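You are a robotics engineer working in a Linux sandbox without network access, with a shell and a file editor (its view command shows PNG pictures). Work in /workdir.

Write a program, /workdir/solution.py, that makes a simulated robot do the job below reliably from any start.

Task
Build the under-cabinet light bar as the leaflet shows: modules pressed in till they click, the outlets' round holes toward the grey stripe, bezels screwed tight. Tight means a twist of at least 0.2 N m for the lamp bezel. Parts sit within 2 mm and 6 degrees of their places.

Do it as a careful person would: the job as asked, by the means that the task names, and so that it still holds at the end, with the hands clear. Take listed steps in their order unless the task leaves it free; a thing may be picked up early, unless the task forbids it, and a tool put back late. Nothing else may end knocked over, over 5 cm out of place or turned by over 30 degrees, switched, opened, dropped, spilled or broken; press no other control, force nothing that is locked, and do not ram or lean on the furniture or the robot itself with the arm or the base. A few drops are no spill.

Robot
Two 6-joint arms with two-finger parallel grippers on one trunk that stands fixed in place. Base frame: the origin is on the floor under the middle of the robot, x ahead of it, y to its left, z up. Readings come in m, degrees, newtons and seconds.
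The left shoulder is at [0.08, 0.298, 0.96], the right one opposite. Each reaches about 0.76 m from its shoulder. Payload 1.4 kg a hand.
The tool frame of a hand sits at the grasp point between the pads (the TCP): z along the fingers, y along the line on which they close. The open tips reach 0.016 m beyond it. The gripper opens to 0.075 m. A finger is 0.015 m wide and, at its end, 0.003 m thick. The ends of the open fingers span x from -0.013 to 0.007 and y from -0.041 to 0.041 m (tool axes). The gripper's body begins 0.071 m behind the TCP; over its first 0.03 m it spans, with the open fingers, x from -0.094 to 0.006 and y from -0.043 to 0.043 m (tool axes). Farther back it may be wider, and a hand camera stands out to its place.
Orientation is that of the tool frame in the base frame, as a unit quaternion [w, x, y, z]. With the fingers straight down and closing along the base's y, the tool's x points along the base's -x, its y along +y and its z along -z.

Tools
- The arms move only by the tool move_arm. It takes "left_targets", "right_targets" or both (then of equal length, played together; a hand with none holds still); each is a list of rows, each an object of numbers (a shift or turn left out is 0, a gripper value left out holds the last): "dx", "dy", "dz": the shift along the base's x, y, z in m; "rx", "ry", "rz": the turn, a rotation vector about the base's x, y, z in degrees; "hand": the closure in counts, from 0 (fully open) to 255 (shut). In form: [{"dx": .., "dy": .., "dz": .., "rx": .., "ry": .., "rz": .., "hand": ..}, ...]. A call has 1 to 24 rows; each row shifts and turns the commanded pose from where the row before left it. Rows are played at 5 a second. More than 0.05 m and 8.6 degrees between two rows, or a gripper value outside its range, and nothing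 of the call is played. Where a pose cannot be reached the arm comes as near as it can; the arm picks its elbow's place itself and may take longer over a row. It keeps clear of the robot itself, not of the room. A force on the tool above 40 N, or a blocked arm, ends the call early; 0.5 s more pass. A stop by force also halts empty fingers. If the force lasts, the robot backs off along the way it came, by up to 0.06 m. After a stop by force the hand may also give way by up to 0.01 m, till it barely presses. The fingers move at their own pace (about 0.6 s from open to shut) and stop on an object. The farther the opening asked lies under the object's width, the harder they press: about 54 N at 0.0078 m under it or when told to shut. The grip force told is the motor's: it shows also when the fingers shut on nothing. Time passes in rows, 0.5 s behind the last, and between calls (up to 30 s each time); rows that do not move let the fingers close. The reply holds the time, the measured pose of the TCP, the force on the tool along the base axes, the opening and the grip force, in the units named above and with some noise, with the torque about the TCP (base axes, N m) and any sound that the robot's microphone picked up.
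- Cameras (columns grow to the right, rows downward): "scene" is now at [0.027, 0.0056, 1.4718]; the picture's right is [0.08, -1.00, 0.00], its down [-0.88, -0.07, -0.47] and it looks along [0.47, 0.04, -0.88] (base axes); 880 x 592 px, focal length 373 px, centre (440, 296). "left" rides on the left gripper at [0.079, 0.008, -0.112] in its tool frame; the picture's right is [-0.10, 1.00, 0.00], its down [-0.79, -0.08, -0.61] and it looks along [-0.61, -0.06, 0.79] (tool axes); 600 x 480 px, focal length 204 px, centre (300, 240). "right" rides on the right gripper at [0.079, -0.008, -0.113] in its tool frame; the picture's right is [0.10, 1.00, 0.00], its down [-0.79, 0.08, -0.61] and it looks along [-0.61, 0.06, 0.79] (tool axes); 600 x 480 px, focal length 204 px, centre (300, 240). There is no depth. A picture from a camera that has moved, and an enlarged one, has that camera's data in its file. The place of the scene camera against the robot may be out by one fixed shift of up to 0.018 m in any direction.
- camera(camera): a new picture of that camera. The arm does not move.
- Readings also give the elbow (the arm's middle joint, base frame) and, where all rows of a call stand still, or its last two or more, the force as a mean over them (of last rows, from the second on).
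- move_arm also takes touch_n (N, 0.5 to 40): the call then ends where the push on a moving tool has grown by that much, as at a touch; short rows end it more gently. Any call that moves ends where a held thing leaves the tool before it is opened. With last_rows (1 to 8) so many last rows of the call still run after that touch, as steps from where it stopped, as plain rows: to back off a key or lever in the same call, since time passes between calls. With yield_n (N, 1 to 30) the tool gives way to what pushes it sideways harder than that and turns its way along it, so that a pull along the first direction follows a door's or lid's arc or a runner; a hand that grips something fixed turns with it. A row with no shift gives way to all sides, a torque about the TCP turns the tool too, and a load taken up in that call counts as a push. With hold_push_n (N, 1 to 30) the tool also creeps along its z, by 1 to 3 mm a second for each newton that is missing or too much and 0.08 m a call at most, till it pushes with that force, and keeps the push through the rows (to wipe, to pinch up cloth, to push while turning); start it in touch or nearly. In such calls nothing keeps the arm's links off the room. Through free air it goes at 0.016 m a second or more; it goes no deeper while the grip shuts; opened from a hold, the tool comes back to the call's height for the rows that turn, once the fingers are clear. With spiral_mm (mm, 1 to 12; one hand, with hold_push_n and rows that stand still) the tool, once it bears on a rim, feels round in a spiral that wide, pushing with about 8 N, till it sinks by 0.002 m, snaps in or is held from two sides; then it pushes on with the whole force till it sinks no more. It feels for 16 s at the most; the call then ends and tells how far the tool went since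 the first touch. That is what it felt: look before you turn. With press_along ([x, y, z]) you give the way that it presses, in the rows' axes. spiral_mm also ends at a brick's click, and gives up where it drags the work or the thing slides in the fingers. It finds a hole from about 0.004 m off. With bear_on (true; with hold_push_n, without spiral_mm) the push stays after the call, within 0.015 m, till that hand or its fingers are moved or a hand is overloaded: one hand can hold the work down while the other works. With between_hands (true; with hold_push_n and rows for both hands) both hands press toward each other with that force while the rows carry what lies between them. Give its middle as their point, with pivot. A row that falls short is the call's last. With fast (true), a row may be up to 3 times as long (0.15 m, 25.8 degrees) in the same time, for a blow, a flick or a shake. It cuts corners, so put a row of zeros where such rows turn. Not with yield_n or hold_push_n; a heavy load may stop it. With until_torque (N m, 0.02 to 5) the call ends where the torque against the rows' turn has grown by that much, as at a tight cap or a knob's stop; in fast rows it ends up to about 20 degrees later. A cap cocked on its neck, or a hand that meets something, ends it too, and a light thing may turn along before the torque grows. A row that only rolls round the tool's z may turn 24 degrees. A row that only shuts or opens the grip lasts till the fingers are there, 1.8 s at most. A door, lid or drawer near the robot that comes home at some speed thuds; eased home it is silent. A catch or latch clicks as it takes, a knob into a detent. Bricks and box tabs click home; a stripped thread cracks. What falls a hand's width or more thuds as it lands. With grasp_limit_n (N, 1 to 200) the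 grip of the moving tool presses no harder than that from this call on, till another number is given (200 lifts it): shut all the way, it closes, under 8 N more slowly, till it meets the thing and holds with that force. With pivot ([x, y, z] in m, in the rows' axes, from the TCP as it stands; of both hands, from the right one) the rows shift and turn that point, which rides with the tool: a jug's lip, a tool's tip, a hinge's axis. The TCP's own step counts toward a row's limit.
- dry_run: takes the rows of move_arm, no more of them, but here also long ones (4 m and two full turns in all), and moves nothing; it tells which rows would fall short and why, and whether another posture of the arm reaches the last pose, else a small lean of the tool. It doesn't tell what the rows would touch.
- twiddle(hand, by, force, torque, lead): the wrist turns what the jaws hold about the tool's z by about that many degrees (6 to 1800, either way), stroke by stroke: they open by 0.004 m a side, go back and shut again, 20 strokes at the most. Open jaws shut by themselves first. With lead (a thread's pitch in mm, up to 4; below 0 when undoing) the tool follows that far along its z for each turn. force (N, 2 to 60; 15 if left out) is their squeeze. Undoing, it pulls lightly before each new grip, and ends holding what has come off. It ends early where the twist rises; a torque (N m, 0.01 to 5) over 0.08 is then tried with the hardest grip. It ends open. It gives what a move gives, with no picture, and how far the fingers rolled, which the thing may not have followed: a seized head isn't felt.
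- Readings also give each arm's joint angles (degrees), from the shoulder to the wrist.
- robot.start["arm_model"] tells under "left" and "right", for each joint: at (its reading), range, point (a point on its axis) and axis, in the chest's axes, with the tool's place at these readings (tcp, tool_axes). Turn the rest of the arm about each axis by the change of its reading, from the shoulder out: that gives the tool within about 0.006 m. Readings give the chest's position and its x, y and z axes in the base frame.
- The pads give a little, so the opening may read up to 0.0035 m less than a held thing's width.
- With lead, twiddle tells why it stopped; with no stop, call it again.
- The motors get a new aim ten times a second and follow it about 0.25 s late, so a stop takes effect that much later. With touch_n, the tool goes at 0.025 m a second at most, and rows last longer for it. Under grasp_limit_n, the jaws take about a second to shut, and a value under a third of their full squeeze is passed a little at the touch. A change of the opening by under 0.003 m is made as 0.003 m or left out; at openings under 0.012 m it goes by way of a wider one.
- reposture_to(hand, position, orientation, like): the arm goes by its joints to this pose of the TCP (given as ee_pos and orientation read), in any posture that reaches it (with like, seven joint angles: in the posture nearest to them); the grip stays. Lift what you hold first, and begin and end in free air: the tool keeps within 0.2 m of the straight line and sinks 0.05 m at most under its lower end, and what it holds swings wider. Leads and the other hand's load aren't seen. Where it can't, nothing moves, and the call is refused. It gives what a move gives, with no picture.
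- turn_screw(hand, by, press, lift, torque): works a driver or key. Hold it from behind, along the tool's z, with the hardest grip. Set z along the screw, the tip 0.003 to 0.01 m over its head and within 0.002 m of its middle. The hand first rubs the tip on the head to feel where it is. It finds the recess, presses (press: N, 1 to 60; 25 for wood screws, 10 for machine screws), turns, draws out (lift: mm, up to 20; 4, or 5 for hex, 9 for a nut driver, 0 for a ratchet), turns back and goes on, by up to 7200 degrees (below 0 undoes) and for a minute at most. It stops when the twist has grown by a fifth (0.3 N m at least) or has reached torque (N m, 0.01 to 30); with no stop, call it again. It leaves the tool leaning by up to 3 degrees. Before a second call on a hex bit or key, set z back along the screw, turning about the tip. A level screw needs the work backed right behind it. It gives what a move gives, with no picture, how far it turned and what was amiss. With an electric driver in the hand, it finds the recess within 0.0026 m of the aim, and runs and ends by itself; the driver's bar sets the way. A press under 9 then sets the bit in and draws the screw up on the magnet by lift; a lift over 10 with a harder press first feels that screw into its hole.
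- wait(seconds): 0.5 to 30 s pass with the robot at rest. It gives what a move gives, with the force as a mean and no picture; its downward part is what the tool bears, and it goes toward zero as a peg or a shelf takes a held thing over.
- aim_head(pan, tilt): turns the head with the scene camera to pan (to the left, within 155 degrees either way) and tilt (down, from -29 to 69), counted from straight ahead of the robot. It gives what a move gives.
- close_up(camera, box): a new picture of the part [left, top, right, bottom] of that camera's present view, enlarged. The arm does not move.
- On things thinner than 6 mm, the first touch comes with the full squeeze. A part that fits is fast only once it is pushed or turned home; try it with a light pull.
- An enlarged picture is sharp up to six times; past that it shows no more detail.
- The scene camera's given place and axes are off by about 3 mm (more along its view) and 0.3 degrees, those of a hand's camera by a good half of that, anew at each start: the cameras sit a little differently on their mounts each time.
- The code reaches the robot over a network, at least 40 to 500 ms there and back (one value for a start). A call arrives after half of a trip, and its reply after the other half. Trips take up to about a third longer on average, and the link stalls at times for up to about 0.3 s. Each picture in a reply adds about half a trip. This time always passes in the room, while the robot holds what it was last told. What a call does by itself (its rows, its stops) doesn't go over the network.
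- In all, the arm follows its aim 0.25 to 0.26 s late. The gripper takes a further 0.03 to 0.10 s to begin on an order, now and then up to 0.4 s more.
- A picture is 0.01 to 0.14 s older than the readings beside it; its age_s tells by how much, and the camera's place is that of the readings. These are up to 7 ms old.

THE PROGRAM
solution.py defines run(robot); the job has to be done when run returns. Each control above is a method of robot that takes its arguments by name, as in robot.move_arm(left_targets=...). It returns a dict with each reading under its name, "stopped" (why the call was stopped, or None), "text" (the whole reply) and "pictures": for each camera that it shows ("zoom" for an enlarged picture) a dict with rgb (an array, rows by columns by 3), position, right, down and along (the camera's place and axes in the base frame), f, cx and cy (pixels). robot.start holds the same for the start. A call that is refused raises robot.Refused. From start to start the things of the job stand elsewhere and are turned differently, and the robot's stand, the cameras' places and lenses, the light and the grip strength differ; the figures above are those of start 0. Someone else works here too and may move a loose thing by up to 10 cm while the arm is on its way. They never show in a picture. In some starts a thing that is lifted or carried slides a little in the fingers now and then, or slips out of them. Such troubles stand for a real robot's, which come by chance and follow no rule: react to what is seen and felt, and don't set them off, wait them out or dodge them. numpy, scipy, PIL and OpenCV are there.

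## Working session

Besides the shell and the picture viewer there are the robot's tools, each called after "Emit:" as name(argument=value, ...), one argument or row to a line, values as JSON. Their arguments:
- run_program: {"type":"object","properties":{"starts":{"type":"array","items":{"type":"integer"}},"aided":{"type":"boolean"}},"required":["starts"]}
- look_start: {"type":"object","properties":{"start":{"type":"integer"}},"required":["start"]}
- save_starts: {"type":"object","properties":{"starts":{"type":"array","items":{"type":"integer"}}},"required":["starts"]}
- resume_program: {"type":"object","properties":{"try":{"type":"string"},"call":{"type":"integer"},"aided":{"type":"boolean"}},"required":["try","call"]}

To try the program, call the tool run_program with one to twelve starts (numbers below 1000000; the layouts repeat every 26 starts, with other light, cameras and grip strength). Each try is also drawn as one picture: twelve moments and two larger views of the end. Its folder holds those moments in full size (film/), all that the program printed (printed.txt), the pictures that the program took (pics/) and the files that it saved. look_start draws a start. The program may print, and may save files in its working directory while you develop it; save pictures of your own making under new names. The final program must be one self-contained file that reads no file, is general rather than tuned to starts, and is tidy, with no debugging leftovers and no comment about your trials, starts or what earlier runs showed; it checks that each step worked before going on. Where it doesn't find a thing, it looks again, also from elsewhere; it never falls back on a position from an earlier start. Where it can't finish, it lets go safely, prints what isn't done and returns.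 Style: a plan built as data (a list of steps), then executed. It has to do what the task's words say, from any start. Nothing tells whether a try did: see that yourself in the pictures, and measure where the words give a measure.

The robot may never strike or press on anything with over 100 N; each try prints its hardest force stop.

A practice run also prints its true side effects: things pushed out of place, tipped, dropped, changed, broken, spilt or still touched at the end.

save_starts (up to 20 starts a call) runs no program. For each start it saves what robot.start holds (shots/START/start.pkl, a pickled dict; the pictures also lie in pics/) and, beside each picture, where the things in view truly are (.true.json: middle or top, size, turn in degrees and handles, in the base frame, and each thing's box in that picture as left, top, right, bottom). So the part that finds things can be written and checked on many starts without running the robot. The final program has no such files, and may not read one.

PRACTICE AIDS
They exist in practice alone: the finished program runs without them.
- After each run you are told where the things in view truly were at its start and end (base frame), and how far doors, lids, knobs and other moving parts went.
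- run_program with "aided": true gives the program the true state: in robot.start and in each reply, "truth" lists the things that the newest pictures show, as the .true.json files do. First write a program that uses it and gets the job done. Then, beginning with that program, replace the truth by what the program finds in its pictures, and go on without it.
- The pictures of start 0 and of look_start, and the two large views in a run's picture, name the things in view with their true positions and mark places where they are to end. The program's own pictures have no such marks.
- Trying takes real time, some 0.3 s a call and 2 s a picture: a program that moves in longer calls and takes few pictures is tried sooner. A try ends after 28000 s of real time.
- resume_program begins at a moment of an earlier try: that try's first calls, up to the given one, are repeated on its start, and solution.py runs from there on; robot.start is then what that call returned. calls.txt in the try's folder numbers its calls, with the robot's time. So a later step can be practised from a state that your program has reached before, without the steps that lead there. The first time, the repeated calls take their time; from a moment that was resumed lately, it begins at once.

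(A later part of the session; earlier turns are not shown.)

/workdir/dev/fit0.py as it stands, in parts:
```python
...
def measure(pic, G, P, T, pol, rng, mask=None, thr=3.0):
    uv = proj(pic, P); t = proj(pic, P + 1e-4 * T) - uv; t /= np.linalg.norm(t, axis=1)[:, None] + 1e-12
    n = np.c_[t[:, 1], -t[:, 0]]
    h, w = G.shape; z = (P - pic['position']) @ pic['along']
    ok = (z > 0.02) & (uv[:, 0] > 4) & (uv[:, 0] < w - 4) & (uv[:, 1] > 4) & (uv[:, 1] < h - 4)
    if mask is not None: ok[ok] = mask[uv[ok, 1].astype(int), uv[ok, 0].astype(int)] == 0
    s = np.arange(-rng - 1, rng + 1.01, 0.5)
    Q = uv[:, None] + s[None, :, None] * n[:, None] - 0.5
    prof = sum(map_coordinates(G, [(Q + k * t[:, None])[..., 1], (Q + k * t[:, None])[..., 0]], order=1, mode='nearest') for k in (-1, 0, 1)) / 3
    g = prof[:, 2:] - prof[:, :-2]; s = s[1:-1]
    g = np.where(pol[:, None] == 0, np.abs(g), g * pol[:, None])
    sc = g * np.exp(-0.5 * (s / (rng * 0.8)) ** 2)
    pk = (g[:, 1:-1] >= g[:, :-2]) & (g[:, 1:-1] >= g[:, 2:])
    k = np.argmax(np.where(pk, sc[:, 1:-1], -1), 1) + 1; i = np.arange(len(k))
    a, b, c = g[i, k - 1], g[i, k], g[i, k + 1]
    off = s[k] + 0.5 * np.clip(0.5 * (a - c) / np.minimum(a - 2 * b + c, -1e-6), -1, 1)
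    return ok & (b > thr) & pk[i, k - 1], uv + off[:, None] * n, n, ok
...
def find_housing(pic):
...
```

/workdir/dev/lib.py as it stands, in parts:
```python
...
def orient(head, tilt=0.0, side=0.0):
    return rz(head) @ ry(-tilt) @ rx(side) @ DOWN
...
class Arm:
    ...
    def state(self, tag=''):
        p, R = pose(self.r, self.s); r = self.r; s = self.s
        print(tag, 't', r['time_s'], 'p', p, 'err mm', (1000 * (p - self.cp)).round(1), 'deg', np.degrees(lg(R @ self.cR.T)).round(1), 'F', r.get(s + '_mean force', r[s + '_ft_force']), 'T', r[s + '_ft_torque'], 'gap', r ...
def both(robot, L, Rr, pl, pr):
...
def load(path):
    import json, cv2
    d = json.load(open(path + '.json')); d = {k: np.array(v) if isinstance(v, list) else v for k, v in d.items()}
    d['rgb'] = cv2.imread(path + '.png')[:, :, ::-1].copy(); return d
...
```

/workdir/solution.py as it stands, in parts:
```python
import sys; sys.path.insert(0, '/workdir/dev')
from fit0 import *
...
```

```bash
mkdir -p /workdir/src && cd /workdir && cat > src/a_geometry.py <<'E'
"""Builds the under-cabinet light bar with two arms and three cameras."""
import itertools
import math

import cv2
import numpy as np
from scipy.spatial import ConvexHull
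from scipy.spatial.transform import Rotation

MM = 0.001
DEG = math.pi / 180
TABLE_Z = 0.74
BAR_Z = 0.772
SIDES = ("left", "right")


# ---------------------------------------------------------------- poses

def turn(axis, angle):
    """Rotation by an angle in degrees about x (0), y (1) or z (2)."""
    c, s = math.cos(angle * DEG), math.sin(angle * DEG)
    if axis == 0:
        return np.array([[1, 0, 0], [0, c, -s], [0, s, c]])
    if axis == 1:
        return np.array([[c, 0, s], [0, 1, 0], [-s, 0, c]])
    return np.array([[c, -s, 0], [s, c, 0], [0, 0, 1]])


def rot(vector):
    x, y, z = vector
    angle = math.sqrt(x * x + y * y + z * z) + 1e-30
    k = np.array([[0, -z, y], [z, 0, -x], [-y, x, 0]]) / angle
    return np.eye(3) + math.sin(angle) * k + (1 - math.cos(angle)) * k @ k


def rotvec(matrix):
    v = 0.5 * np.array([matrix[2, 1] - matrix[1, 2], matrix[0, 2] - matrix[2, 0], matrix[1, 0] - matrix[0, 1]])
    sine, cosine = math.sqrt(v @ v), (np.trace(matrix) - 1) / 2
    if cosine < -0.9:
        return Rotation.from_matrix(matrix).as_rotvec()
    return v * math.atan2(sine, cosine) / (sine + 1e-30)


def frame(position=(0, 0, 0), rotation=None):
    pose = np.eye(4)
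    pose[:3, 3] = position
    if rotation is not None:
        pose[:3, :3] = rotation
    return pose


def upright(x, y, z, yaw=0.0):
    return frame((x, y, z), turn(2, yaw))


def inverse(pose):
    return frame(-pose[:3, :3].T @ pose[:3, 3], pose[:3, :3].T)


def shifted(pose, shift):
    return frame(pose[:3, 3] + shift, pose[:3, :3])


def raised(pose, height):
    return shifted(pose, (0, 0, height))


def apply(pose, points):
    return np.asarray(points) @ pose[:3, :3].T + pose[:3, 3]


def yaw_of(pose):
    return math.atan2(pose[1, 0] - pose[0, 1], pose[0, 0] + pose[1, 1]) / DEG


def lean_of(pose):
    return math.acos(min(1.0, max(-1.0, pose[2, 2]))) / DEG


def wrap(angle, period=360):
    return (angle + period / 2) % period - period / 2


def norm(vector):
    return float(np.linalg.norm(vector))


def unit(vectors):
    return vectors / (np.linalg.norm(vectors, axis=-1, keepdims=True) + 1e-12)


def attitude(heading, tilt, bank=0.0):
    """Fingers down, leaning toward the heading by tilt; bank lifts one end of the closing line."""
    return turn(2, heading) @ turn(0, bank) @ turn(1, -tilt) @ np.diag([-1.0, 1.0, -1.0])


# ---------------------------------------------------------------- kinematics

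ARM_BASE = {"left": np.array([0.06, 0.3, 0.96]), "right": np.array([0.06, -0.3, 0.96])}
SHOULDER, UPPER_ARM, FOREARM, WRIST = 0.02, 0.264, 0.2522, 0.074
HAND = np.array([0.044, 0.0, 0.1663])
JOINT_LOW = np.array([-120, -60, 0, -100, -86, -116])
JOINT_HIGH = np.array([120, 110, 150, 100, 86, 116]) - np.array([0, 0, 0, 0, 0, 0])
JOINT_LOW[3], JOINT_HIGH[3] = -72, 100


def forward(side, q):
    """Tool pose for swing, shoulder, elbow, wrist pitch, wrist yaw and roll in degrees."""
    a, b, c = q[1] * DEG, (q[1] + q[2]) * DEG, (q[1] + q[2] + q[3]) * DEG
    out = SHOULDER + UPPER_ARM * math.sin(a) + FOREARM * math.sin(b) + WRIST * math.sin(c)
    up = UPPER_ARM * math.cos(a) + FOREARM * math.cos(b) + WRIST * math.cos(c)
    swing = turn(2, q[0])
    rotation = swing @ turn(1, c / DEG) @ turn(0, q[4]) @ turn(2, q[5])
    return frame(ARM_BASE[side] + swing @ (out, 0, up) + rotation @ HAND, rotation)


def solve(side, rotations, positions):
    """Joint angles and spare reach for one or many tool poses."""
    w = positions - rotations @ HAND - ARM_BASE[side]
    swing = np.arctan2(w[..., 1], w[..., 0])
    cs, sn = np.cos(swing)[..., None], np.sin(swing)[..., None]
    ahead = cs * rotations[..., 0, :] + sn * rotations[..., 1, :]
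    across = cs * rotations[..., 1, :] - sn * rotations[..., 0, :]
    pitch = np.arctan2(ahead[..., 2], rotations[..., 2, 2]) % (2 * np.pi)
    out = np.hypot(w[..., 0], w[..., 1]) - SHOULDER - WRIST * np.sin(pitch)
    up = w[..., 2] - WRIST * np.cos(pitch)
    span = np.hypot(out, up)
    elbow = np.arccos(np.clip((span ** 2 - UPPER_ARM ** 2 - FOREARM ** 2) / (2 * UPPER_ARM * FOREARM), -1, 1))
    shoulder = np.arctan2(out, up) - np.arctan2(FOREARM * np.sin(elbow), UPPER_ARM + FOREARM * np.cos(elbow))
    q = np.stack([swing, shoulder, elbow, pitch - shoulder - elbow, np.arcsin(np.clip(-across[..., 2], -1, 1)),
                  np.arctan2(across[..., 0], across[..., 1])], -1)
    return q / DEG, UPPER_ARM + FOREARM - span


def joints(side, pose):
    return solve(side, pose[:3, :3], pose[:3, 3])[0]
E
cat > src/b_shapes.py <<'E'
# ---------------------------------------------------------------- shapes (given in mm)

class Shape:
    """Edges for matching against pictures and convex solids for hiding them.

    The origin is the middle of the underside. Polarity +1 means brighter on the left of an
    edge's direction as seen from the camera, -1 darker, 0 not known.
    """

    def __init__(self):
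        self.samples = np.zeros((0, 12))
        self.cones = []
        self.solids = []
        self.corners = np.zeros((0, 3))

    def _add(self, points, tangents, polarity, out=(0, 0, 0), fillet=0.0, weight=1.0):
        block = np.zeros((len(points), 12))
        block[:, :3], block[:, 3:6], block[:, 6:9] = points * MM, tangents, out
        block[:, 9:] = polarity, fillet * MM, weight
        self.samples = np.vstack([self.samples, block])

    def line(self, a, b, polarity=0, step=1.5, trim=1.0, **more):
        a, b = np.array(a, float), np.array(b, float)
        length = norm(b - a)
        along = np.linspace(trim, length - trim, max(2, int(length / step)))
        self._add(a + along[:, None] * unit(b - a), unit(b - a), polarity, **more)

    def rectangle(self, x, y, z, half_x, half_y, polarity=0, rise=1, **more):
        corners = [(x - half_x, y - half_y, z), (x + half_x, y - half_y, z),
                   (x + half_x, y + half_y, z), (x - half_x, y + half_y, z)]
        for k, side in enumerate([(0, -1), (1, 0), (0, 1), (-1, 0)]):
            self.line(corners[k], corners[(k + 1) % 4], polarity, out=unit(np.array([*side, rise])), **more)

    def circle(self, radius, z, polarity=0, y=0.0, rise=1, **more):
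        angles = np.linspace(0, 2 * np.pi, int(radius * 3.5) + 8, endpoint=False)
        radial = np.c_[np.cos(angles), np.sin(angles), 0 * angles]
        self._add(radial * radius + (0, y, z), np.cross((0, 0, 1), radial), polarity,
                  out=unit(radial + (0, 0, rise)), **more)

    def solid(self, corners):
        corners = np.array(corners, float) * MM
        self.solids.append(np.unique(ConvexHull(corners).equations.round(7), axis=0))
        self.corners = np.vstack([self.corners, corners])

    def box(self, x, y, z):
        self.solid(list(itertools.product(x, y, z)))

    def block(self, half_x, half_y, low, high, fillet=0.0, top=1.0, bottom=1.0):
        """A box with its edges; top and bottom weigh the level ones."""
        self.box((-half_x, half_x), (-half_y, half_y), (low, high))
        trim = 1.0 + fillet
        if top:
            self.rectangle(0, 0, high, half_x, half_y, fillet=fillet, trim=trim, weight=top)
        if bottom:
            self.rectangle(0, 0, low, half_x, half_y, rise=-1, fillet=fillet, trim=trim, weight=bottom)
        for i, j in itertools.product((-1, 1), repeat=2):
            self.line((i * half_x, j * half_y, low), (i * half_x, j * half_y, high),
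                      out=unit(np.array([i, j, 0])), fillet=fillet, trim=trim)

    def cone(self, low_radius, low, high_radius, high, y=0.0, outline=True):
        angles = np.arange(24) * np.pi / 12
        self.solid([(r * math.cos(a), y + r * math.sin(a), z)
                    for r, z in ((low_radius, low), (high_radius, high)) for a in angles])
        if outline:
            self.cones.append(np.array([low_radius, low, high_radius, high]) * MM)

    def edges(self, eye):
        """Points, directions, polarities and weights of the edges that show from a point."""
        s = self.samples
        points, tangents, out, fillet = s[:, :3], s[:, 3:6], s[:, 6:9], s[:, 10:11]
        grazing = unit(np.cross(tangents, points - eye))
        facing = (grazing * out).sum(1, keepdims=True)
        outline = abs(facing) > math.sqrt(0.5)
        points = points + fillet * (np.where(outline, grazing * np.sign(facing), out) - math.sqrt(2) * out)
        found = [np.c_[points, tangents, s[:, 9], s[:, 11] * np.where(outline | (fillet == 0), 1, 0.15)[:, 0]]]
        for low_radius, low, high_radius, high in self.cones:
            slope = (high_radius - low_radius) / (high - low)
            cosine = (low_radius + slope * (eye[2] - low)) / (math.hypot(eye[0], eye[1]) + 1e-9)
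            for sign in (-1, 1) if abs(cosine) < 0.95 else ():
                angle = math.atan2(eye[1], eye[0]) + sign * math.acos(cosine)
                radial = np.array([math.cos(angle), math.sin(angle), 0])
                a, b = radial * low_radius + (0, 0, low), radial * high_radius + (0, 0, high)
                steps = np.linspace(0.12, 0.88, max(2, int((high - low) / (1.5 * MM))))[:, None]
                found.append(np.c_[a + steps * (b - a), 0 * steps + unit(b - a), 0 * steps, 0 * steps + 1])
        found = np.vstack(found)
        return found[~self.hides(found[:, :3], eye, -0.75 * MM)]

    def hides(self, points, eye, margin):
        hidden = np.zeros(len(points), bool)
        for planes in self.solids:
            height = points @ planes[:, :3].T + planes[:, 3] - margin
            climb = (eye - points) @ planes[:, :3].T
            cross = -height / np.where(abs(climb) < 1e-12, 1e-12, climb)
            enter = np.where(climb <= -1e-12, cross, 0).max(1).clip(0)
            hidden |= enter < np.where(climb > -1e-12, cross, 1).min(1).clip(None, 1)
        return hidden


SOCKETS = (172, 0, -172)
POCKETS = (110, 62, -62, -110)
BAR_END = 215


def bar_shape():
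    """The housing; its origin is the middle of its top."""
    shape = Shape()
    shape.box((-40, 40), (-BAR_END, BAR_END), (-32, 0))
    shape.rectangle(0, 0, 0, 40, BAR_END, 1, step=2.5)
    for y in POCKETS:
        shape.rectangle(0, y, 0, 17.5, 14.5, -1)
    for y in SOCKETS:
        shape.circle(20, 5.8, -1, y=y)
        shape.cone(24, 0, 23.5, 5.8, y=y, outline=False)
    return shape


def module_shape(kind):
    shape = Shape()
    shape.block(17.25, 14.25, 0, 21.3, top=0)
    shape.block(21, 17.5, 21.3, 32, fillet=1.2)
    if kind == "switch":
        shape.box((-12.5, 12.5), (-9, 9), (32, 35.2))
        shape.rectangle(0, 0, 35.2, 12.5, 9, weight=0.2)
    if kind == "usb":
        for x in (-6.8, 6.8):
            shape.rectangle(x, 0, 32, 2.75, 7.25, weight=0.2)
    return shape


def cover_shape():
    """The slot opens toward -y."""
    shape = Shape()
    shape.box((-40, 40), (-8, 8), (0, 30))
    shape.rectangle(0, 0, 30, 40, 8, fillet=0.8, trim=2)
    shape.line((-40, 8, 0), (40, 8, 0))
    for x in (-1, 1):
        shape.line((40 * x, -8, 0), (40 * x, 8, 0))
        shape.line((40 * x, -8, 0), (12.7 * x, -8, 0))
        for y in (-8, 8):
            shape.line((40 * x, y, 0), (40 * x, y, 29))
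    return shape


def lamp_shape():
    shape = Shape()
    shape.cone(19.5, 0, 19.5, 15.6)
    shape.cone(8.2, 15.6, 7.3, 20.7)
    shape.circle(19.5, 15.6)
    shape.circle(19.5, 0, weight=0.5)
    shape.circle(19.5, 11.9, weight=0.3)
    shape.circle(19.5, 8.5, weight=0.3)
    shape.circle(8.2, 15.6, weight=0.3)
    shape.circle(7.3, 20.7, weight=0.5)
    return shape


def reflector_shape():
    shape = Shape()
    shape.cone(19, 0, 19, 11)
    shape.circle(19, 11)
    shape.circle(16.2, 11)
    shape.circle(19, 0, weight=0.5)
    return shape


def lens_shape():
    shape = Shape()
    shape.cone(19.5, 4, 19.5, 10.1)
    shape.circle(19.5, 10.1)
    shape.circle(19.5, 4)
    return shape


def bezel_shape():
    shape = Shape()
    shape.cone(28, 0, 28, 37.3)
    shape.circle(26.3, 39)
    shape.circle(15.6, 39, -1)
    shape.circle(28, 0, weight=0.5)
    return shape


def hand_shape(gap):
    """Fingers and gripper body in the tool frame."""
    shape = Shape()
    half = gap / MM / 2
    for side in (-1, 1):
        tip = [(x, side * (half + y), 15.5) for x in (-6, 7.2) for y in (0.3, 2.8)]
        knee = [(x, side * (half + y), -12) for x in (-26, 7.6) for y in (0.3, 8)]
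        root = [(x, side * (half + y), -60) for x in (-60, 8.5) for y in (2, 29)]
        shape.solid(tip + knee)
        shape.solid(knee + root)
    shape.box((-94, 9), (-70, 70), (-101, -68))
    return shape


BAR = bar_shape()
SHAPES = {"outlet": module_shape("outlet"), "usb": module_shape("usb"), "switch": module_shape("switch"),
          "cover": cover_shape(), "lamp": lamp_shape(), "reflector": reflector_shape(), "lens": lens_shape(),
          "bezel": bezel_shape()}
E
cat > src/c_vision.py <<'E'
# ---------------------------------------------------------------- pictures

class Picture:
    """One camera picture with the camera's place as the robot reads it."""

    def __init__(self, camera, data):
        self.camera = camera
        self.rgb = np.asarray(data["rgb"])
        self.f, self.centre = float(data["f"]), np.array([data["cx"], data["cy"]], float)
        u, _, vt = np.linalg.svd(np.array([data["right"], data["down"], data["along"]], float).T)
        self.read = frame(data["position"], u @ vt)
        self.image = cv2.GaussianBlur(self.rgb.astype(np.float32), (0, 0), 0.8)
        self.size = np.array(self.rgb.shape[1::-1])
        self.hand = None
        self._field = None

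    def project(self, points):
        return self.centre + self.f * points[..., :2] / np.maximum(points[..., 2:], 1e-3)

    def inside(self, points, border=3):
        uv = self.project(points)
        return (points[..., 2] > 0.03) & ((uv > border) & (uv < self.size - border)).all(-1)

    def sample(self, uv, image=None):
        maps = (uv - 0.5).astype(np.float32).reshape(-1, uv.shape[-2], 2)
        values = cv2.remap(self.image if image is None else image, maps, None, cv2.INTER_LINEAR,
                           borderMode=cv2.BORDER_REPLICATE)
        return values.reshape(*uv.shape[:-1], -1)

    def normals(self, points, tangents):
        along = unit(self.project(points + 1e-4 * tangents) - self.project(points))
        return np.c_[along[:, 1], -along[:, 0]]

    def field(self):
        """Edge direction (as a doubled angle) and brightness slope, both scaled to at most one."""
        if self._field is None:
            self._field = edge_field(self.image)
        return self._field

    def trace(self, points, normals, polarity, reach):
        """Pixel offsets along the normals to the likeliest edges, and those edges' strength."""
        steps = np.arange(-math.ceil(reach) - 2, math.ceil(reach) + 2.1, 0.5)
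        lines = self.project(points)[:, None] + steps[:, None] * normals[:, None]
        across = normals[:, None, ::-1] * (1, -1)
        profile = sum(self.sample(lines + k * across) for k in (-1.2, 0, 1.2)) / 3
        slope = profile[:, 3:] - profile[:, :-3]
        size = np.sqrt((slope ** 2).mean(2))
        size = np.where(slope.sum(2) * polarity[:, None] < 0, 0.1 * size, size)
        steps = steps[:-3] + 0.75
        strength = size / (size + 3 + 0.03 * profile[:, 1:-2].mean(2))
        peak = (size[:, 1:-1] >= size[:, :-2]) & (size[:, 1:-1] > size[:, 2:])
        score = peak * (strength ** 2 * size ** 0.25 * np.exp(-0.5 * (steps / reach) ** 2))[:, 1:-1]
        rows, best = np.arange(len(points)), score.argmax(1) + 1
        a, b, c = size[rows, best - 1], size[rows, best], size[rows, best + 1]
        offset = steps[best] + 0.25 * np.clip((a - c) / np.minimum(a - 2 * b + c, -1e-6), -1, 1)
        brighter = slope[rows, best].mean(1) / (profile[rows, best + 1].mean(1) + 10)
        return offset + 0.45 * np.tanh(2 * brighter), strength[rows, best] * peak[rows, best - 1]


def edge_field(image, blur=1.0):
    image = cv2.GaussianBlur(image, (0, 0), 0.7)
    gx, gy = cv2.Sobel(image, cv2.CV_32F, 1, 0) / 8, cv2.Sobel(image, cv2.CV_32F, 0, 1) / 8
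    xx, yy, xy = (gx * gx).mean(2), (gy * gy).mean(2), (gx * gy).mean(2)
    power = xx + yy + (1.5 + 0.02 * image.mean(2)) ** 2
    field = np.dstack([(xx - yy) / power, 2 * xy / power, gx.mean(2) / np.sqrt(power), gy.mean(2) / np.sqrt(power)])
    return cv2.GaussianBlur(field, (0, 0), blur)


def edge_code(normals, polarity):
    """What edge_field holds on an ideal edge."""
    x, y, signed = normals[:, 0], normals[:, 1], abs(polarity)
    return np.c_[(x * x - y * y) * (1 - signed), 2 * x * y * (1 - signed), x * polarity, y * polarity]


def visible_edges(picture, shape, pose, blockers=()):
    """A shape's edges in camera axes; pose and the blockers' poses are in camera axes too."""
    edges = shape.edges(inverse(pose)[:3, 3])
    edges[:, :3], edges[:, 3:6] = apply(pose, edges[:, :3]), edges[:, 3:6] @ pose[:3, :3].T
    edges = edges[picture.inside(edges[:, :3])]
    for other, place, margin in blockers:
        back = inverse(place)
        edges = edges[~other.hides(apply(back, edges[:, :3]), back[:3, 3], margin)]
    return edges


def best_shift(picture, edges, shifts):
    """Of the given shifts (camera axes), the one that lays the edges best on the picture."""
    if len(edges) < 12:
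        return -1.0, shifts[0] * 0
    edges = edges[::max(1, len(edges) // 150)]
    code = edge_code(picture.normals(edges[:, :3], edges[:, 3:6]), edges[:, 6]) * edges[:, 7:]
    points = edges[None, :, :3] + shifts[:, None]
    values = picture.sample(picture.project(points), picture.field()) * picture.inside(points)[..., None]
    scores = np.einsum("snk,nk->s", values, code) / edges[:, 7].sum()
    return float(scores.max()), shifts[scores.argmax()]
E
cat > /tmp/t1.py <<'E'
import sys,glob
src=''.join(open(f).read()+'\n' for f in sorted(glob.glob('/workdir/src/[abc]_*.py')))
exec(src)
sys.path.insert(0,'/workdir/dev'); import lib
q=np.array([10,40,60,30,20,-70.]); T=forward('left',q); p,R=lib.fk('left',q); print(abs(T[:3,3]-p).max(),abs(T[:3,:3]-R).max(),joints('left',T))
print(abs(attitude(20,30)-lib.orient(20,30)).max())
for k,s in SHAPES.items(): print(k,len(s.samples),len(s.edges(np.array([0.1,0.02,0.12]))))
import pickle
st=pickle.load(open('/workdir/shots/0/start.pkl','rb'))
for j in st['arm_model']['left']['joints'] if 'joints' in st['arm_model']['left'] else [st['arm_model']['left']]: print(j)
E
python /tmp/t1.py
```

```text
2.220446049250313e-16 3.3306690738754696e-16 [ 10.  40.  60.  30.  20. -70.]
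1.1102230246251565e-16
outlet 372 229
usb 420 277
switch 428 285
cover 311 248
lamp 373 285
reflector 212 192
lens 152 125
bezel 268 262
{'at': [6.69, 0.77, 0.0, 97.74, 81.36, 89.37, 6.42], 'range': [[-148.0, 173.0], [-88.0, 118.0], [0.0, 0.0], [2.0, 175.0], [-88.0, 88.0], [2.0, 178.0], [-118.0, 118.0]], 'point': [[0.06, 0.3, -0.0409], [0.0799, 0.2976, 0.0], [0.0799, 0.2976, 0.0], [0.0834, 0.2972, 0.264], [0.3329, 0.268, 0.287], [0.3723, 0.2634, 0.2131], [0.3331, 0.2676, 0.1777]], 'axis': [[0.0, 0.0, -1.0], [0.1165, 0.9932, 0.0], [0.0, 0.0, 0.0], [0.1165, 0.9932, 0.0], [0.1165, 0.9932, 0.0], [0.9932, -0.1165, 0.0021], [-0.0008, 0.0111, 0.9999]], 'slides': [False, False, False, False, False, False, False], 'tcp': [0.2892, 0.2663, 0.0467], 'tool_axes': [[-1.0, 0.0047, -0.0009], [0.0047, 0.9999, -0.0111], [0.0008, -0.0111, -0.9999]]}
```

```bash
cd /workdir && python - <<'E'
s=open('src/a_geometry.py').read()
a=s.index('JOINT_LOW = '); b=s.index('def forward')
s=s[:a]+'JOINT_LOW = np.array([-120, -80, 0, -72, -86, -116])\nJOINT_HIGH = np.array([120, 114, 155, 99, 86, 116])\n\n\n'+s[b:]
open('src/a_geometry.py','w').write(s)
E
cat > src/d_tracker.py <<'E'
# ---------------------------------------------------------------- where things truly are

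ARM_STATE = {"left": 0, "right": 21}
SCENE_STATE, BAR_STATE, PART_STATE = slice(42, 48), slice(48, 51), slice(51, 57)
BACKLASH = 0.13
JOINT_SCATTER = 0.17


def twist(values):
    return frame(values[:3] * MM, rot(values[3:] * DEG))


class Tracker:
    """A Kalman filter over the arms' errors, the cameras' mounts, the bar and one part (mm, degrees).

    Each arm has six joint offsets, three sags, six mount errors and six offsets that fade as it moves.
    """

    def __init__(self):
        arm_mean = np.r_[np.zeros(6), 0.4, 0.15, 2.0, np.zeros(12)]
        arm_spread = np.r_[[2.0] * 6, 0.4, 0.4, 1.5, [1.8] * 3, [0.17] * 3, [JOINT_SCATTER] * 6]
        self.state = np.r_[arm_mean, arm_mean, np.zeros(15)]
        self.cov = np.diag(np.r_[arm_spread, arm_spread, [10] * 3, [0.3] * 3, 30, 30, 5, np.zeros(6)] ** 2)
        self.mounts = {}
        self.shape, self.holder, self.nominal = None, None, None
        self.mounted = []

    def offsets(self, side, q, lag, state=None):
        own = (self.state if state is None else state)[ARM_STATE[side]:]
        a, b, c = np.sin(np.cumsum(q[1:4]) * DEG)
        wrist = 0.12 * c
        elbow = wrist + 0.48 * b
        sag = np.r_[0, own[6:9] * (elbow + 0.77 * a, elbow, wrist), 0, 0]
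        return own[:6] + sag + own[15:21] - BACKLASH * lag

    def tool(self, side, q, lag, state=None):
        return forward(side, q + self.offsets(side, q, lag, state))

    def camera(self, picture, state=None):
        state = self.state if state is None else state
        if picture.hand is None:
            return picture.read @ twist(state[SCENE_STATE])
        side, (q, lag, _) = picture.camera, picture.hand
        return self.tool(side, q, lag, state) @ self.mount(side, state)

    def mount(self, side, state):
        return self.mounts[side] @ twist(state[ARM_STATE[side] + 9:ARM_STATE[side] + 15])

    def bar(self, state=None):
        x, y, yaw = (self.state if state is None else state)[BAR_STATE]
        return upright(x * MM, y * MM, BAR_Z, yaw)

    def part(self, state=None):
        """The followed part's pose: in its holder's tool frame, else in the base frame."""
        return self.nominal @ twist((self.state if state is None else state)[PART_STATE])

    def follow(self, shape, pose, spread, holder=None):
        self.shape, self.holder, self.nominal = shape, holder, pose
        self.state[PART_STATE] = 0
        self.cov[PART_STATE], self.cov[:, PART_STATE] = 0, 0
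        self.loosen(PART_STATE, spread)

    def loosen(self, where, spread):
        self.cov[where, where] += np.diag(np.array(spread, float) ** 2)

    def arm_moved(self, side, travel):
        keep = np.ones(len(self.state))
        where = slice(ARM_STATE[side] + 15, ARM_STATE[side] + 21)
        keep[where] = np.exp(-np.sqrt(abs(travel) / 25) * 0.5 - abs(travel) / 25)
        self.state *= keep
        self.cov *= np.outer(keep, keep)
        self.loosen(where, JOINT_SCATTER * np.sqrt(1 - keep[where] ** 2))

    def seen(self, picture, what, state=None):
        """Pose of the bar, the part or the hand in the camera's axes."""
        state = self.state if state is None else state
        if what == "hand":
            return inverse(self.mount(picture.camera, state))
        if what == "part" and self.holder:
            return inverse(self.mount(self.holder, state)) @ self.part(state)
        return inverse(self.camera(picture, state)) @ (self.bar(state) if what == "bar" else self.part(state))

    def _slopes(self, picture, what):
        """How the pose in the camera's axes twists with each entry of the state."""
        back = inverse(self.seen(picture, what))
        slopes = np.zeros((6, len(self.state)))
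        start = ARM_STATE.get(picture.camera)
        own = np.r_[SCENE_STATE] if start is None else np.arange(start, start + 21)
        for k in np.r_[own, BAR_STATE, PART_STATE]:
            state = self.state.copy()
            state[k] += 0.01
            change = self.seen(picture, what, state) @ back
            slopes[:, k] = np.r_[change[:3, 3], rotvec(change[:3, :3])] / 0.01
        return slopes

    def edges(self, picture, what):
        bar = self.seen(picture, "bar")
        blockers = [(shape, bar @ place, 1 * MM) for shape, place in self.mounted]
        if picture.hand is not None:
            blockers.append((hand_shape(picture.hand[2]), self.seen(picture, "hand"), 1.2 * MM))
        if what == "bar":
            if self.shape is not None and self.holder in (None, picture.camera):
                blockers.append((self.shape, self.seen(picture, "part"), 1.5 * MM))
            return visible_edges(picture, BAR, bar, blockers)
        return visible_edges(picture, self.shape, self.seen(picture, "part"), blockers + [(BAR, bar, -0.5 * MM)])

    def _search(self, picture, what, prior, span, rolls):
        """Moves the state to the best of a grid of shifts across the view, and of rolls about it."""
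        edges = self.edges(picture, what)
        if len(edges) < 12:
            return
        ray = unit(np.median(edges[:, :3], axis=0))
        middle = ray * np.median(np.linalg.norm(edges[:, :3], axis=1))
        a = unit(np.cross(ray, (0, 1, 0)))
        b = np.cross(ray, a)
        steps = np.linspace(-span, span, 2 * min(20, int(span * picture.f / middle[2] / 1.5) + 1) + 1)
        shifts = (steps[:, None, None] * a + steps[:, None] * b).reshape(-1, 3)
        trials = []
        for roll in rolls:
            rolled, spin = edges.copy(), rot(ray * roll * DEG)
            rolled[:, :3], rolled[:, 3:6] = edges[:, :3] @ spin.T, edges[:, 3:6] @ spin.T
            trials.append((*best_shift(picture, rolled, shifts), roll))
        _, shift, roll = max(trials, key=lambda trial: trial[0])
        rows = [np.r_[a, np.cross(middle, a)], np.r_[b, np.cross(middle, b)], np.r_[0, 0, 0, ray]]
        used = 3 if len(rolls) > 1 else 2
        slopes = np.array(rows[:used]) @ self._slopes(picture, what)
        noise = np.diag(np.array([0.2 * MM, 0.2 * MM, 0.5 * DEG])[:used] ** 2)
        goal = np.array([shift @ a, shift @ b, roll * DEG])[:used]
        self.state = self.state + prior @ slopes.T @ np.linalg.solve(slopes @ prior @ slopes.T + noise, goal)

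    def _measure(self, picture, what, reach, slopes):
        edges = self.edges(picture, what)
        if len(edges) < 12:
            return None
        points = edges[:, :3]
        normals = picture.normals(points, edges[:, 3:6])
        scale = picture.f / points[:, 2]
        reach = max(1.2, reach * MM * float(np.median(scale)))
        offset, strength = picture.trace(points, normals, edges[:, 6], reach)
        push = np.c_[normals, -(normals * points[:, :2]).sum(1) / points[:, 2]] * scale[:, None]
        noise = np.hypot(0.3, 0.1 * MM * scale)
        return (np.c_[push, np.cross(points, push)] @ slopes, offset, strength, edges[:, 7], noise, reach)

    def fit(self, pictures, spans, rolls=(0,)):
        """Fits the things named in spans, each first sought that far (mm) from where it is expected.

        Returns the share of each thing's edges that were found where the fit puts them.
        """
        start, prior = self.state.copy(), self.cov
        for what, span in spans.items():
            if span:
                self._search(pictures[0 if what == "bar" else -1], what, prior, span * MM, rolls)
        pairs = [(picture, what) for picture in pictures for what in spans]
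        reaches = (6, 4, 3, 2, 1.2, 0.7, 0.5) if len(rolls) > 1 else (2, 1.2, 0.7, 0.5)
        slopes, identity = None, np.eye(len(start))
        for reach in reaches:
            if slopes is None or reach > 1.5:
                slopes = [self._slopes(*pair) for pair in pairs]
            found = [self._measure(*pair, reach, slope) for pair, slope in zip(pairs, slopes)]
            step = np.zeros(len(start))
            for _ in range(4):
                normal, pull = 0 * identity, 0 * step
                for rows, offset, strength, weight, noise, pixels in filter(None, found):
                    miss = (offset - rows @ step) / np.maximum(1.5 * noise, 0.4 * pixels)
                    weights = weight * strength ** 2 / (1 + miss ** 2) ** 2 / noise ** 2 / (1 + weight.sum() / 60)
                    normal += rows.T @ (rows * weights[:, None])
                    pull += rows.T @ (weights * offset)
                cov = np.linalg.solve(identity + prior @ normal, prior)
                step = start - self.state + cov @ (pull - normal @ (start - self.state))
            self.state = self.state + step
        self.cov = (cov + cov.T) / 2
        hits, totals = dict.fromkeys(spans, 0.0), dict.fromkeys(spans, 8.0)
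        for (_, what), measured in zip(pairs, found):
            if measured:
                rows, offset, strength, weight, noise, _ = measured
                hits[what] += weight @ ((abs(offset - rows @ step) < 2.2 * noise) & (strength > 0.35))
                totals[what] += weight.sum()
        return {what: hits[what] / totals[what] for what in spans}
E
cat > src/e_arm.py <<'E'
# ---------------------------------------------------------------- arms

FRICTION_LEAD = np.array([0.36, 1.4, 0.7, 0.68, 0.66, 0.58])
PARK_JOINTS = {"left": np.array([55.0, 10, 90, 75, 0, 0]), "right": np.array([-55.0, 10, 90, 75, 0, 0])}
OPEN = 75 * MM


def read_pose(reply, side):
    w, x, y, z = reply[side + "_orientation"]
    return frame(reply[side + "_ee_pos"], Rotation.from_quat([x, y, z, w]).as_matrix())


def counts(gap):
    return float(np.clip(255 * (1 - gap / OPEN), 0, 255))


class Arm:
    """Moves one arm to true poses, leading each joint by its friction."""

    def __init__(self, robot, tracker, side):
        self.robot, self.tracker, self.side = robot, tracker, side
        self.q = joints(side, read_pose(robot.start, side))
        self.aim, self.lag = self.q.copy(), np.zeros(6)
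        self.reply, self.gap = robot.start, robot.start[side + "_finger_gap"]
        model, eye = robot.start["arm_model"][side], Picture(side, robot.start["pictures"][side])
        chest = frame(robot.start["chest position"], np.array(robot.start["chest axes"]).T)
        u, _, vt = np.linalg.svd(np.array(model["tool_axes"]).T)
        tracker.mounts[side] = inverse(chest @ frame(model["tcp"], u @ vt)) @ eye.read

    def pose(self):
        return self.tracker.tool(self.side, self.q, self.lag)

    def wanted(self, pose, lag=None):
        """The joint readings at which the tool truly has this pose."""
        true = joints(self.side, pose)
        return true - self.tracker.offsets(self.side, true, self.lag if lag is None else lag)

    def note(self, reply):
        q = joints(self.side, read_pose(reply, self.side))
        travel = q - self.q
        self.tracker.arm_moved(self.side, np.maximum(abs(travel) - 0.1, 0))
        self.q, self.reply, self.gap = q, reply, reply[self.side + "_finger_gap"]

    def line(self, pose, start=None, step=25 * MM):
        """Joint readings along a straight way."""
        start = self.pose() if start is None else start
        shift, spin = pose[:3, 3] - start[:3, 3], rotvec(pose[:3, :3] @ start[:3, :3].T)
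        n = max(1, math.ceil(norm(shift) / step), math.ceil(norm(spin) / (5 * DEG)))
        return [self.wanted(frame(start[:3, 3] + shift * k / n, rot(spin * k / n) @ start[:3, :3]))
                for k in range(1, n + 1)]

    def sweep(self, goal, start=None):
        """Joint readings along a way on which all joints turn evenly."""
        start = self.q if start is None else start
        for n in itertools.count(1):
            path = [start + (goal - start) * k / n for k in range(n + 1)]
            if all(self._steps(a, b) <= 1 for a, b in zip(path, path[1:])):
                return path[1:]

    def _steps(self, a, b):
        a, b = forward(self.side, a), forward(self.side, b)
        return max(norm(b[:3, 3] - a[:3, 3]) / 0.045, norm(rotvec(b[:3, :3] @ a[:3, :3].T)) / (8 * DEG))

    def rows(self, path, lead=1.0):
        """Rows for a way of joint readings; the commanded pose is taken to follow them."""
        rows, last = [], self.q
        for q in path:
            moving = np.clip(abs(q - last) / 0.15, 0, 1)
            self.lag = self.lag + moving * (np.sign(q - last) - self.lag)
            aim = q + lead * self.lag * FRICTION_LEAD
            aim[2] = max(aim[2], 3.0)
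            rows += self.rows_to(aim)
            last = q
        return rows

    def rows_to(self, aim):
        rows = []
        for q in self.sweep(aim, self.aim):
            a, b = forward(self.side, self.aim), forward(self.side, q)
            values = np.r_[b[:3, 3] - a[:3, 3], rotvec(b[:3, :3] @ a[:3, :3].T) / DEG]
            rows.append(dict(zip(("dx", "dy", "dz", "rx", "ry", "rz"), map(float, values))))
            self.aim = q
        return rows

    def play(self, rows, **options):
        for first in range(0, len(rows), 24):
            self.note(self.robot.move_arm(**{self.side + "_targets": rows[first:first + 24]}, **options))
            if self.reply["stopped"]:
                self.aim = self.q + np.clip(self.aim - self.q, -FRICTION_LEAD, FRICTION_LEAD)
                break
        return self.reply

    def follow(self, path, rest=2, **options):
        before = self.q
        self.play(self.rows(path) + [{}] * rest, **options)
        return self.reply

    def go(self, pose, step=25 * MM, **options):
        return self.follow(self.line(pose, step=step), **options)

    def grip(self, gap, **options):
        return self.play([{"hand": counts(gap)}], **options)

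    def picture(self, around=None, radius=None):
        """The hand camera's whole view, or an enlarged one round a point in the camera's axes."""
        if around is None:
            data = self.robot.camera(camera=self.side)["pictures"][self.side]
        else:
            data = enlarge(self.robot, self.side, around, radius)
        picture = Picture(self.side, data)
        q = joints(self.side, picture.read @ inverse(self.tracker.mounts[self.side]))
        picture.hand = (q, self.lag.copy(), self.gap)
        return picture


def enlarge(robot, camera, point, radius):
    whole = robot.start["pictures"][camera]
    size = np.array(np.shape(whole["rgb"])[1::-1])
    middle = np.array([whole["cx"], whole["cy"]]) + whole["f"] * point[:2] / point[2]
    half = size / size[1] * np.clip(whole["f"] * radius / point[2], size[1] / 12, size[1] / 2.2)
    middle = np.clip(middle, half + 0.01, size - half - 0.01)
    return robot.close_up(camera=camera, box=[float(v) for v in np.r_[middle - half, middle + half]])["pictures"]["zoom"]


def move_both(left, right, left_path, right_path, rest=2):
    rows = [left.rows(left_path), right.rows(right_path)]
    count = max(map(len, rows)) + rest
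    rows = [own + [{}] * (count - len(own)) for own in rows]
    for first in range(0, count, 24):
        reply = left.robot.move_arm(left_targets=rows[0][first:first + 24], right_targets=rows[1][first:first + 24])
        left.note(reply)
        right.note(reply)
E
cat > dev/dbg.py <<'E'
"""development helpers, exec'd after the sources"""
import pickle, os, time, glob
np.set_printoptions(suppress=True, linewidth=200, precision=2)
def overlay(tr, picture, whats, up=1.5):
    im = cv2.resize(picture.rgb[:, :, ::-1], None, fx=up, fy=up, interpolation=cv2.INTER_CUBIC)
    for what in whats:
        e = tr.edges(picture, what)
        for u, v in picture.project(e[:, :3]) * up - 0.5:
            cv2.circle(im, (int(u * 16), int(v * 16)), 14, (255, 0, 255) if what == 'part' else (0, 160, 0), -1, cv2.LINE_AA, 4)
    return im
_count = [0]
def dump(tr, pictures, whats, tag):
    _count[0] += 1
    os.makedirs('fits', exist_ok=True)
    cv2.imwrite('fits/%03d_%s.jpg' % (_count[0], tag), np.hstack([overlay(tr, p, whats) for p in pictures]), [1, 85])
def say(A, tag=''):
    r, s = A.reply, A.side
    extra = [l for l in r['text'].split('\n') if not l.startswith(('left_', 'right_', 'chest', 'head', 'time_s', 'left joints', 'right joints', 'truth'))]
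    print('%-8s t%.0f' % (tag, r['time_s']), 'p', (A.pose()[:3, 3] * 1000).round(1), 'aim-q', (A.aim - A.q).round(1), 'F', np.round(r.get(s + '_mean force', r[s + '_ft_force']), 0), 'T', r[s + '_ft_torque'], 'gap %.1f' % (1000 * A.gap), r[s + '_grip_force'], *[e[:300] for e in extra])
def rel(T):
    return np.r_[T[:3, 3] * 1000, rotvec(T[:3, :3]) / DEG].round(2)
E
cat > dev/load.py <<'E'
import glob as _g
for _f in sorted(_g.glob('/workdir/src/[a-z]_*.py')) + ['/workdir/dev/dbg.py']:
    exec(compile(open(_f).read(), _f, 'exec'))
E
cat > /tmp/t2.py <<'E'
exec(open('/workdir/dev/load.py').read())
import sys; sys.path.insert(0,'/workdir/dev'); import fit0
os.chdir('/tmp')
for st in (0,8,11):
    log=pickle.load(open(f'/workdir/runs/007_start{st}/log.pkl','rb'))
    class R: start=pickle.load(open(f'/workdir/shots/{st}/start.pkl','rb'))
    tr=Tracker(); arms={s:Arm(R,tr,s) for s in SIDES}
    sc=log[0][2]; h=fit0.find_housing(sc); tr.state[BAR_STATE]=h*[1000,1000,1]
    p=Picture('scene',sc); print(st,h,tr.fit([p],{'bar':0}),tr.state[42:51])
    k={'left':0,'right':0}
    for l in log:
        if l[0]!='cal': continue
        s=l[3][0]; A=arms[s]; A.note(l[1]); qc=joints(s,frame(l[3][1],l[3][2])); A.lag=np.clip((qc-A.q)/FRICTION_LEAD,-1,1)
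        p=Picture(s,l[2]); p.hand=(joints(s,p.read@inverse(tr.mounts[s])),A.lag,A.gap)
        before=tr.seen(p,'bar'); t=time.time(); k[s]+=1
        sd=np.sqrt(np.diag(tr._slopes(p,'bar')@tr.cov@tr._slopes(p,'bar').T))[3:].max()/DEG
        q=tr.fit([p],{'bar':25 if k[s]<4 else 8},np.arange(-6,7,2) if k[s]<4 else (0,))
        d=inverse(before@inverse(tr.bar()))@tr.seen(p,'bar')@inverse(tr.bar()); tcp=A.pose()[:3,3]
        print(s[0],'%.2f %.2f %.1fmm %.2fdeg'%(q['bar'],sd,1000*norm(apply(d,tcp)-tcp),norm(rotvec(d[:3,:3]))/DEG),end=' | ')
    print('\n',tr.state[:15],tr.state[21:36],tr.state[42:51],time.time()-t)
E
python /tmp/t2.py
```

```text
0 [0.5248 0.1144 0.0131] {'bar': np.float64(0.973630831643002)} [  0.0607  -1.4279  -2.6725   0.0575  -0.0225   0.0153 527.5199 115.1504   0.0137]
l 0.92 3.60 10.5mm 2.84deg | l 0.94 0.81 3.2mm 1.27deg | l 0.94 0.41 0.4mm 0.16deg | l 0.94 0.39 1.3mm 0.12deg | l 0.91 0.34 0.9mm 0.29deg | l 0.94 0.35 3.9mm 0.39deg | l 0.94 0.32 0.8mm 0.17deg | l 0.89 0.31 1.0mm 0.24deg | l 0.92 0.28 0.9mm 0.19deg | l 0.93 0.25 1.1mm 0.30deg | l 0.91 0.31 1.0mm 0.16deg | l 0.93 0.27 1.1mm 0.17deg | l 0.91 0.28 0.7mm 0.32deg | l 0.90 0.27 0.6mm 0.27deg | l 0.91 0.28 0.8mm 0.15deg | l 0.93 0.24 1.3mm 0.27deg | l 0.93 0.25 1.7mm 0.51deg | l 0.96 0.29 0.2mm 0.04deg | l 0.92 0.23 0.9mm 0.25deg | l 0.94 0.25 0.6mm 0.12deg | l 0.91 0.29 1.1mm 0.24deg | l 0.90 0.24 1.7mm 0.31deg | r 0.96 3.44 8.6mm 5.30deg | r 0.93 0.61 8.6mm 0.72deg | r 0.84 0.43 2.8mm 0.47deg | r 0.81 0.36 0.8mm 0.35deg | r 0.92 0.39 4.0mm 0.33deg | r 0.96 0.27 2.1mm 0.34deg | r 0.92 0.33 1.7mm 0.35deg | r 0.98 0.26 1.7mm 0.30deg | r 0.97 0.32 2.4mm 0.39deg | r 0.93 0.28 2.7mm 0.57deg | r 0.97 0.24 1.1mm 0.10deg | r 0.93 0.27 3.2mm 0.52deg | r 0.92 0.25 0.8mm 0.23deg | r 0.94 0.29 1.5mm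 0.28deg | r 0.88 0.26 1.8mm 0.24deg | r 0.89 0.32 1.3mm 0.30deg | r 0.98 0.30 1.4mm 0.30deg | r 0.95 0.27 2.6mm 0.39deg | r 0.93 0.33 1.7mm 0.39deg | r 0.97 0.29 3.1mm 0.46deg | r 0.95 0.25 1.7mm 0.21deg | r 0.95 0.29 2.0mm 0.23deg | 
 [-0.9467 -0.7195  0.3704 -0.3861 -1.529   0.8607  0.5789  0.0941  1.3425  0.1539  1.7466  1.5747 -0.0422  0.2253  0.1794] [ 1.0052  0.0378 -0.1817  0.5483  3.125  -2.9287  0.406   0.1287  2.6304 -2.0341  1.0157  3.3416 -0.0333  0.0276  0.043 ] [ -3.3197   2.2107  -4.9008   0.0374  -0.0276   0.2177 522.851  118.2742  -0.2449] 0.08548903465270996
8 [0.5825 0.0169 0.481 ] {'bar': np.float64(0.9837728194726166)} [  0.1024  -0.1146   0.0141  -0.0479  -0.0708   0.0483 581.4762  17.8036   0.4146]
l 0.94 3.47 10.7mm 2.38deg | l 0.88 0.54 0.8mm 0.11deg | l 0.87 0.34 2.1mm 0.39deg | l 0.88 0.37 1.5mm 0.16deg | l 0.89 0.34 1.2mm 0.18deg | l 0.90 0.30 3.1mm 0.20deg | l 0.93 0.31 1.6mm 0.26deg | l 0.94 0.18 0.8mm 0.09deg | l 0.94 0.24 0.6mm 0.14deg | l 0.86 0.25 0.5mm 0.10deg | l 0.89 0.27 0.7mm 0.11deg | l 0.92 0.25 0.3mm 0.09deg | l 0.87 0.28 0.9mm 0.17deg | l 0.96 0.26 1.4mm 0.20deg | l 0.90 0.32 0.9mm 0.10deg | l 0.90 0.31 1.3mm 0.24deg | l 0.91 0.22 1.4mm 0.32deg | l 0.95 0.26 0.6mm 0.08deg | l 0.88 0.27 0.7mm 0.10deg | l 0.94 0.25 1.1mm 0.30deg | l 0.90 0.25 0.3mm 0.06deg | l 0.91 0.21 1.1mm 0.17deg | r 0.97 3.17 17.1mm 2.62deg | r 0.97 0.46 2.8mm 0.57deg | r 0.92 0.31 1.3mm 0.27deg | r 0.96 0.29 1.6mm 0.27deg | r 0.97 0.35 1.3mm 0.27deg | r 0.98 0.35 4.3mm 0.36deg | r 0.96 0.27 0.6mm 0.09deg | r 0.96 0.31 0.6mm 0.17deg | r 0.92 0.28 0.6mm 0.23deg | r 0.81 0.35 1.6mm 0.42deg | r 0.97 0.31 2.3mm 0.46deg | r 0.97 0.26 0.4mm 0.12deg | r 0.95 0.26 2.0mm 0.19deg | r 0.94 0.31 0.6mm 0.10deg | r 0.97 0.25 0.4mm 0.13deg | r 0.94 0.29 0.6mm 0.11deg | r 0.96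 0.31 1.1mm 0.22deg | r 0.91 0.27 0.8mm 0.18deg | r 0.92 0.22 0.5mm 0.07deg | r 0.98 0.28 1.6mm 0.47deg | r 0.97 0.22 1.3mm 0.32deg | r 0.93 0.29 0.7mm 0.13deg | 
 [ 0.7469 -0.1272  0.09    1.4539 -1.2348  0.9537  0.4681  0.0611  1.6681  1.5607  1.6971  0.0668  0.0596 -0.0894 -0.0954] [ 1.6841 -0.8369  0.4501 -2.0441  1.0165 -0.7754  0.5577  0.1507  2.0394  1.6411 -0.6646 -2.9795 -0.0166  0.0577  0.0004] [-10.4239   4.7053  -3.8651  -0.1083  -0.2546  -0.6243 573.9593  31.3116   1.2964] 0.0711221694946289
11 [ 0.5229 -0.0294 -0.116 ] {'bar': np.float64(0.9797160243407708)} [ -0.0801  -2.7781  -5.3594   0.1458   0.0038  -0.0023 529.0539 -29.7331  -0.0967]
l 0.91 3.61 8.3mm 3.11deg | l 0.98 0.82 2.0mm 0.37deg | l 0.91 0.41 1.6mm 0.31deg | l 0.94 0.40 0.8mm 0.17deg | l 0.91 0.31 1.4mm 0.22deg | l 0.91 0.29 2.2mm 0.29deg | l 0.93 0.24 0.6mm 0.17deg | l 0.93 0.30 2.0mm 0.19deg | l 0.88 0.25 2.4mm 0.42deg | l 0.97 0.32 2.0mm 0.39deg | l 0.92 0.29 2.0mm 0.38deg | l 0.96 0.25 2.9mm 0.43deg | l 0.95 0.29 1.1mm 0.25deg | l 0.97 0.23 1.3mm 0.23deg | l 0.95 0.26 1.0mm 0.25deg | l 0.93 0.24 0.3mm 0.10deg | l 0.92 0.27 1.4mm 0.30deg | l 0.93 0.25 1.4mm 0.27deg | l 0.95 0.29 1.9mm 0.27deg | l 0.88 0.26 1.8mm 0.38deg | l 0.93 0.26 0.6mm 0.19deg | l 0.93 0.25 1.5mm 0.22deg | r 0.93 3.55 8.0mm 3.43deg | r 0.96 0.60 7.0mm 1.47deg | r 0.93 0.37 4.1mm 0.40deg | r 0.91 0.32 0.6mm 0.18deg | r 0.87 0.29 2.3mm 0.38deg | r 0.91 0.32 0.3mm 0.20deg | r 0.94 0.25 0.5mm 0.09deg | r 0.90 0.23 1.7mm 0.46deg | r 0.89 0.32 0.9mm 0.17deg | r 0.98 0.28 3.2mm 0.46deg | r 0.96 0.24 1.3mm 0.25deg | r 0.94 0.31 0.5mm 0.20deg | r 0.93 0.29 3.4mm 0.41deg | r 0.94 0.24 0.5mm 0.16deg | r 0.94 0.29 0.9mm 0.15deg | r 0.93 0.29 1.9mm 0.27deg | r 0.88 0.24 1.4mm 0.19deg | r 0.94 0.32 1.5mm 0.30deg | r 0.93 0.30 0.9mm 0.24deg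 | r 0.91 0.24 0.3mm 0.06deg | r 0.90 0.26 2.2mm 0.18deg | r 0.88 0.30 0.7mm 0.30deg | 
 [-0.4478 -0.4151  0.3046 -0.026  -1.6289  2.1766  0.3869  0.1256  1.5432 -0.0086  0.0272 -0.4324 -0.1821  0.0375  0.0505] [ 0.423  -0.1372 -0.1006 -0.3777  0.2096 -2.8944  0.393   0.1633  2.6673  0.4621  1.1097  1.2001 -0.0446  0.0597  0.01  ] [ -1.4399   0.7008  -7.9556   0.11    -0.0261  -0.128  524.2764 -28.2647   0.0666] 0.07784724235534668
```

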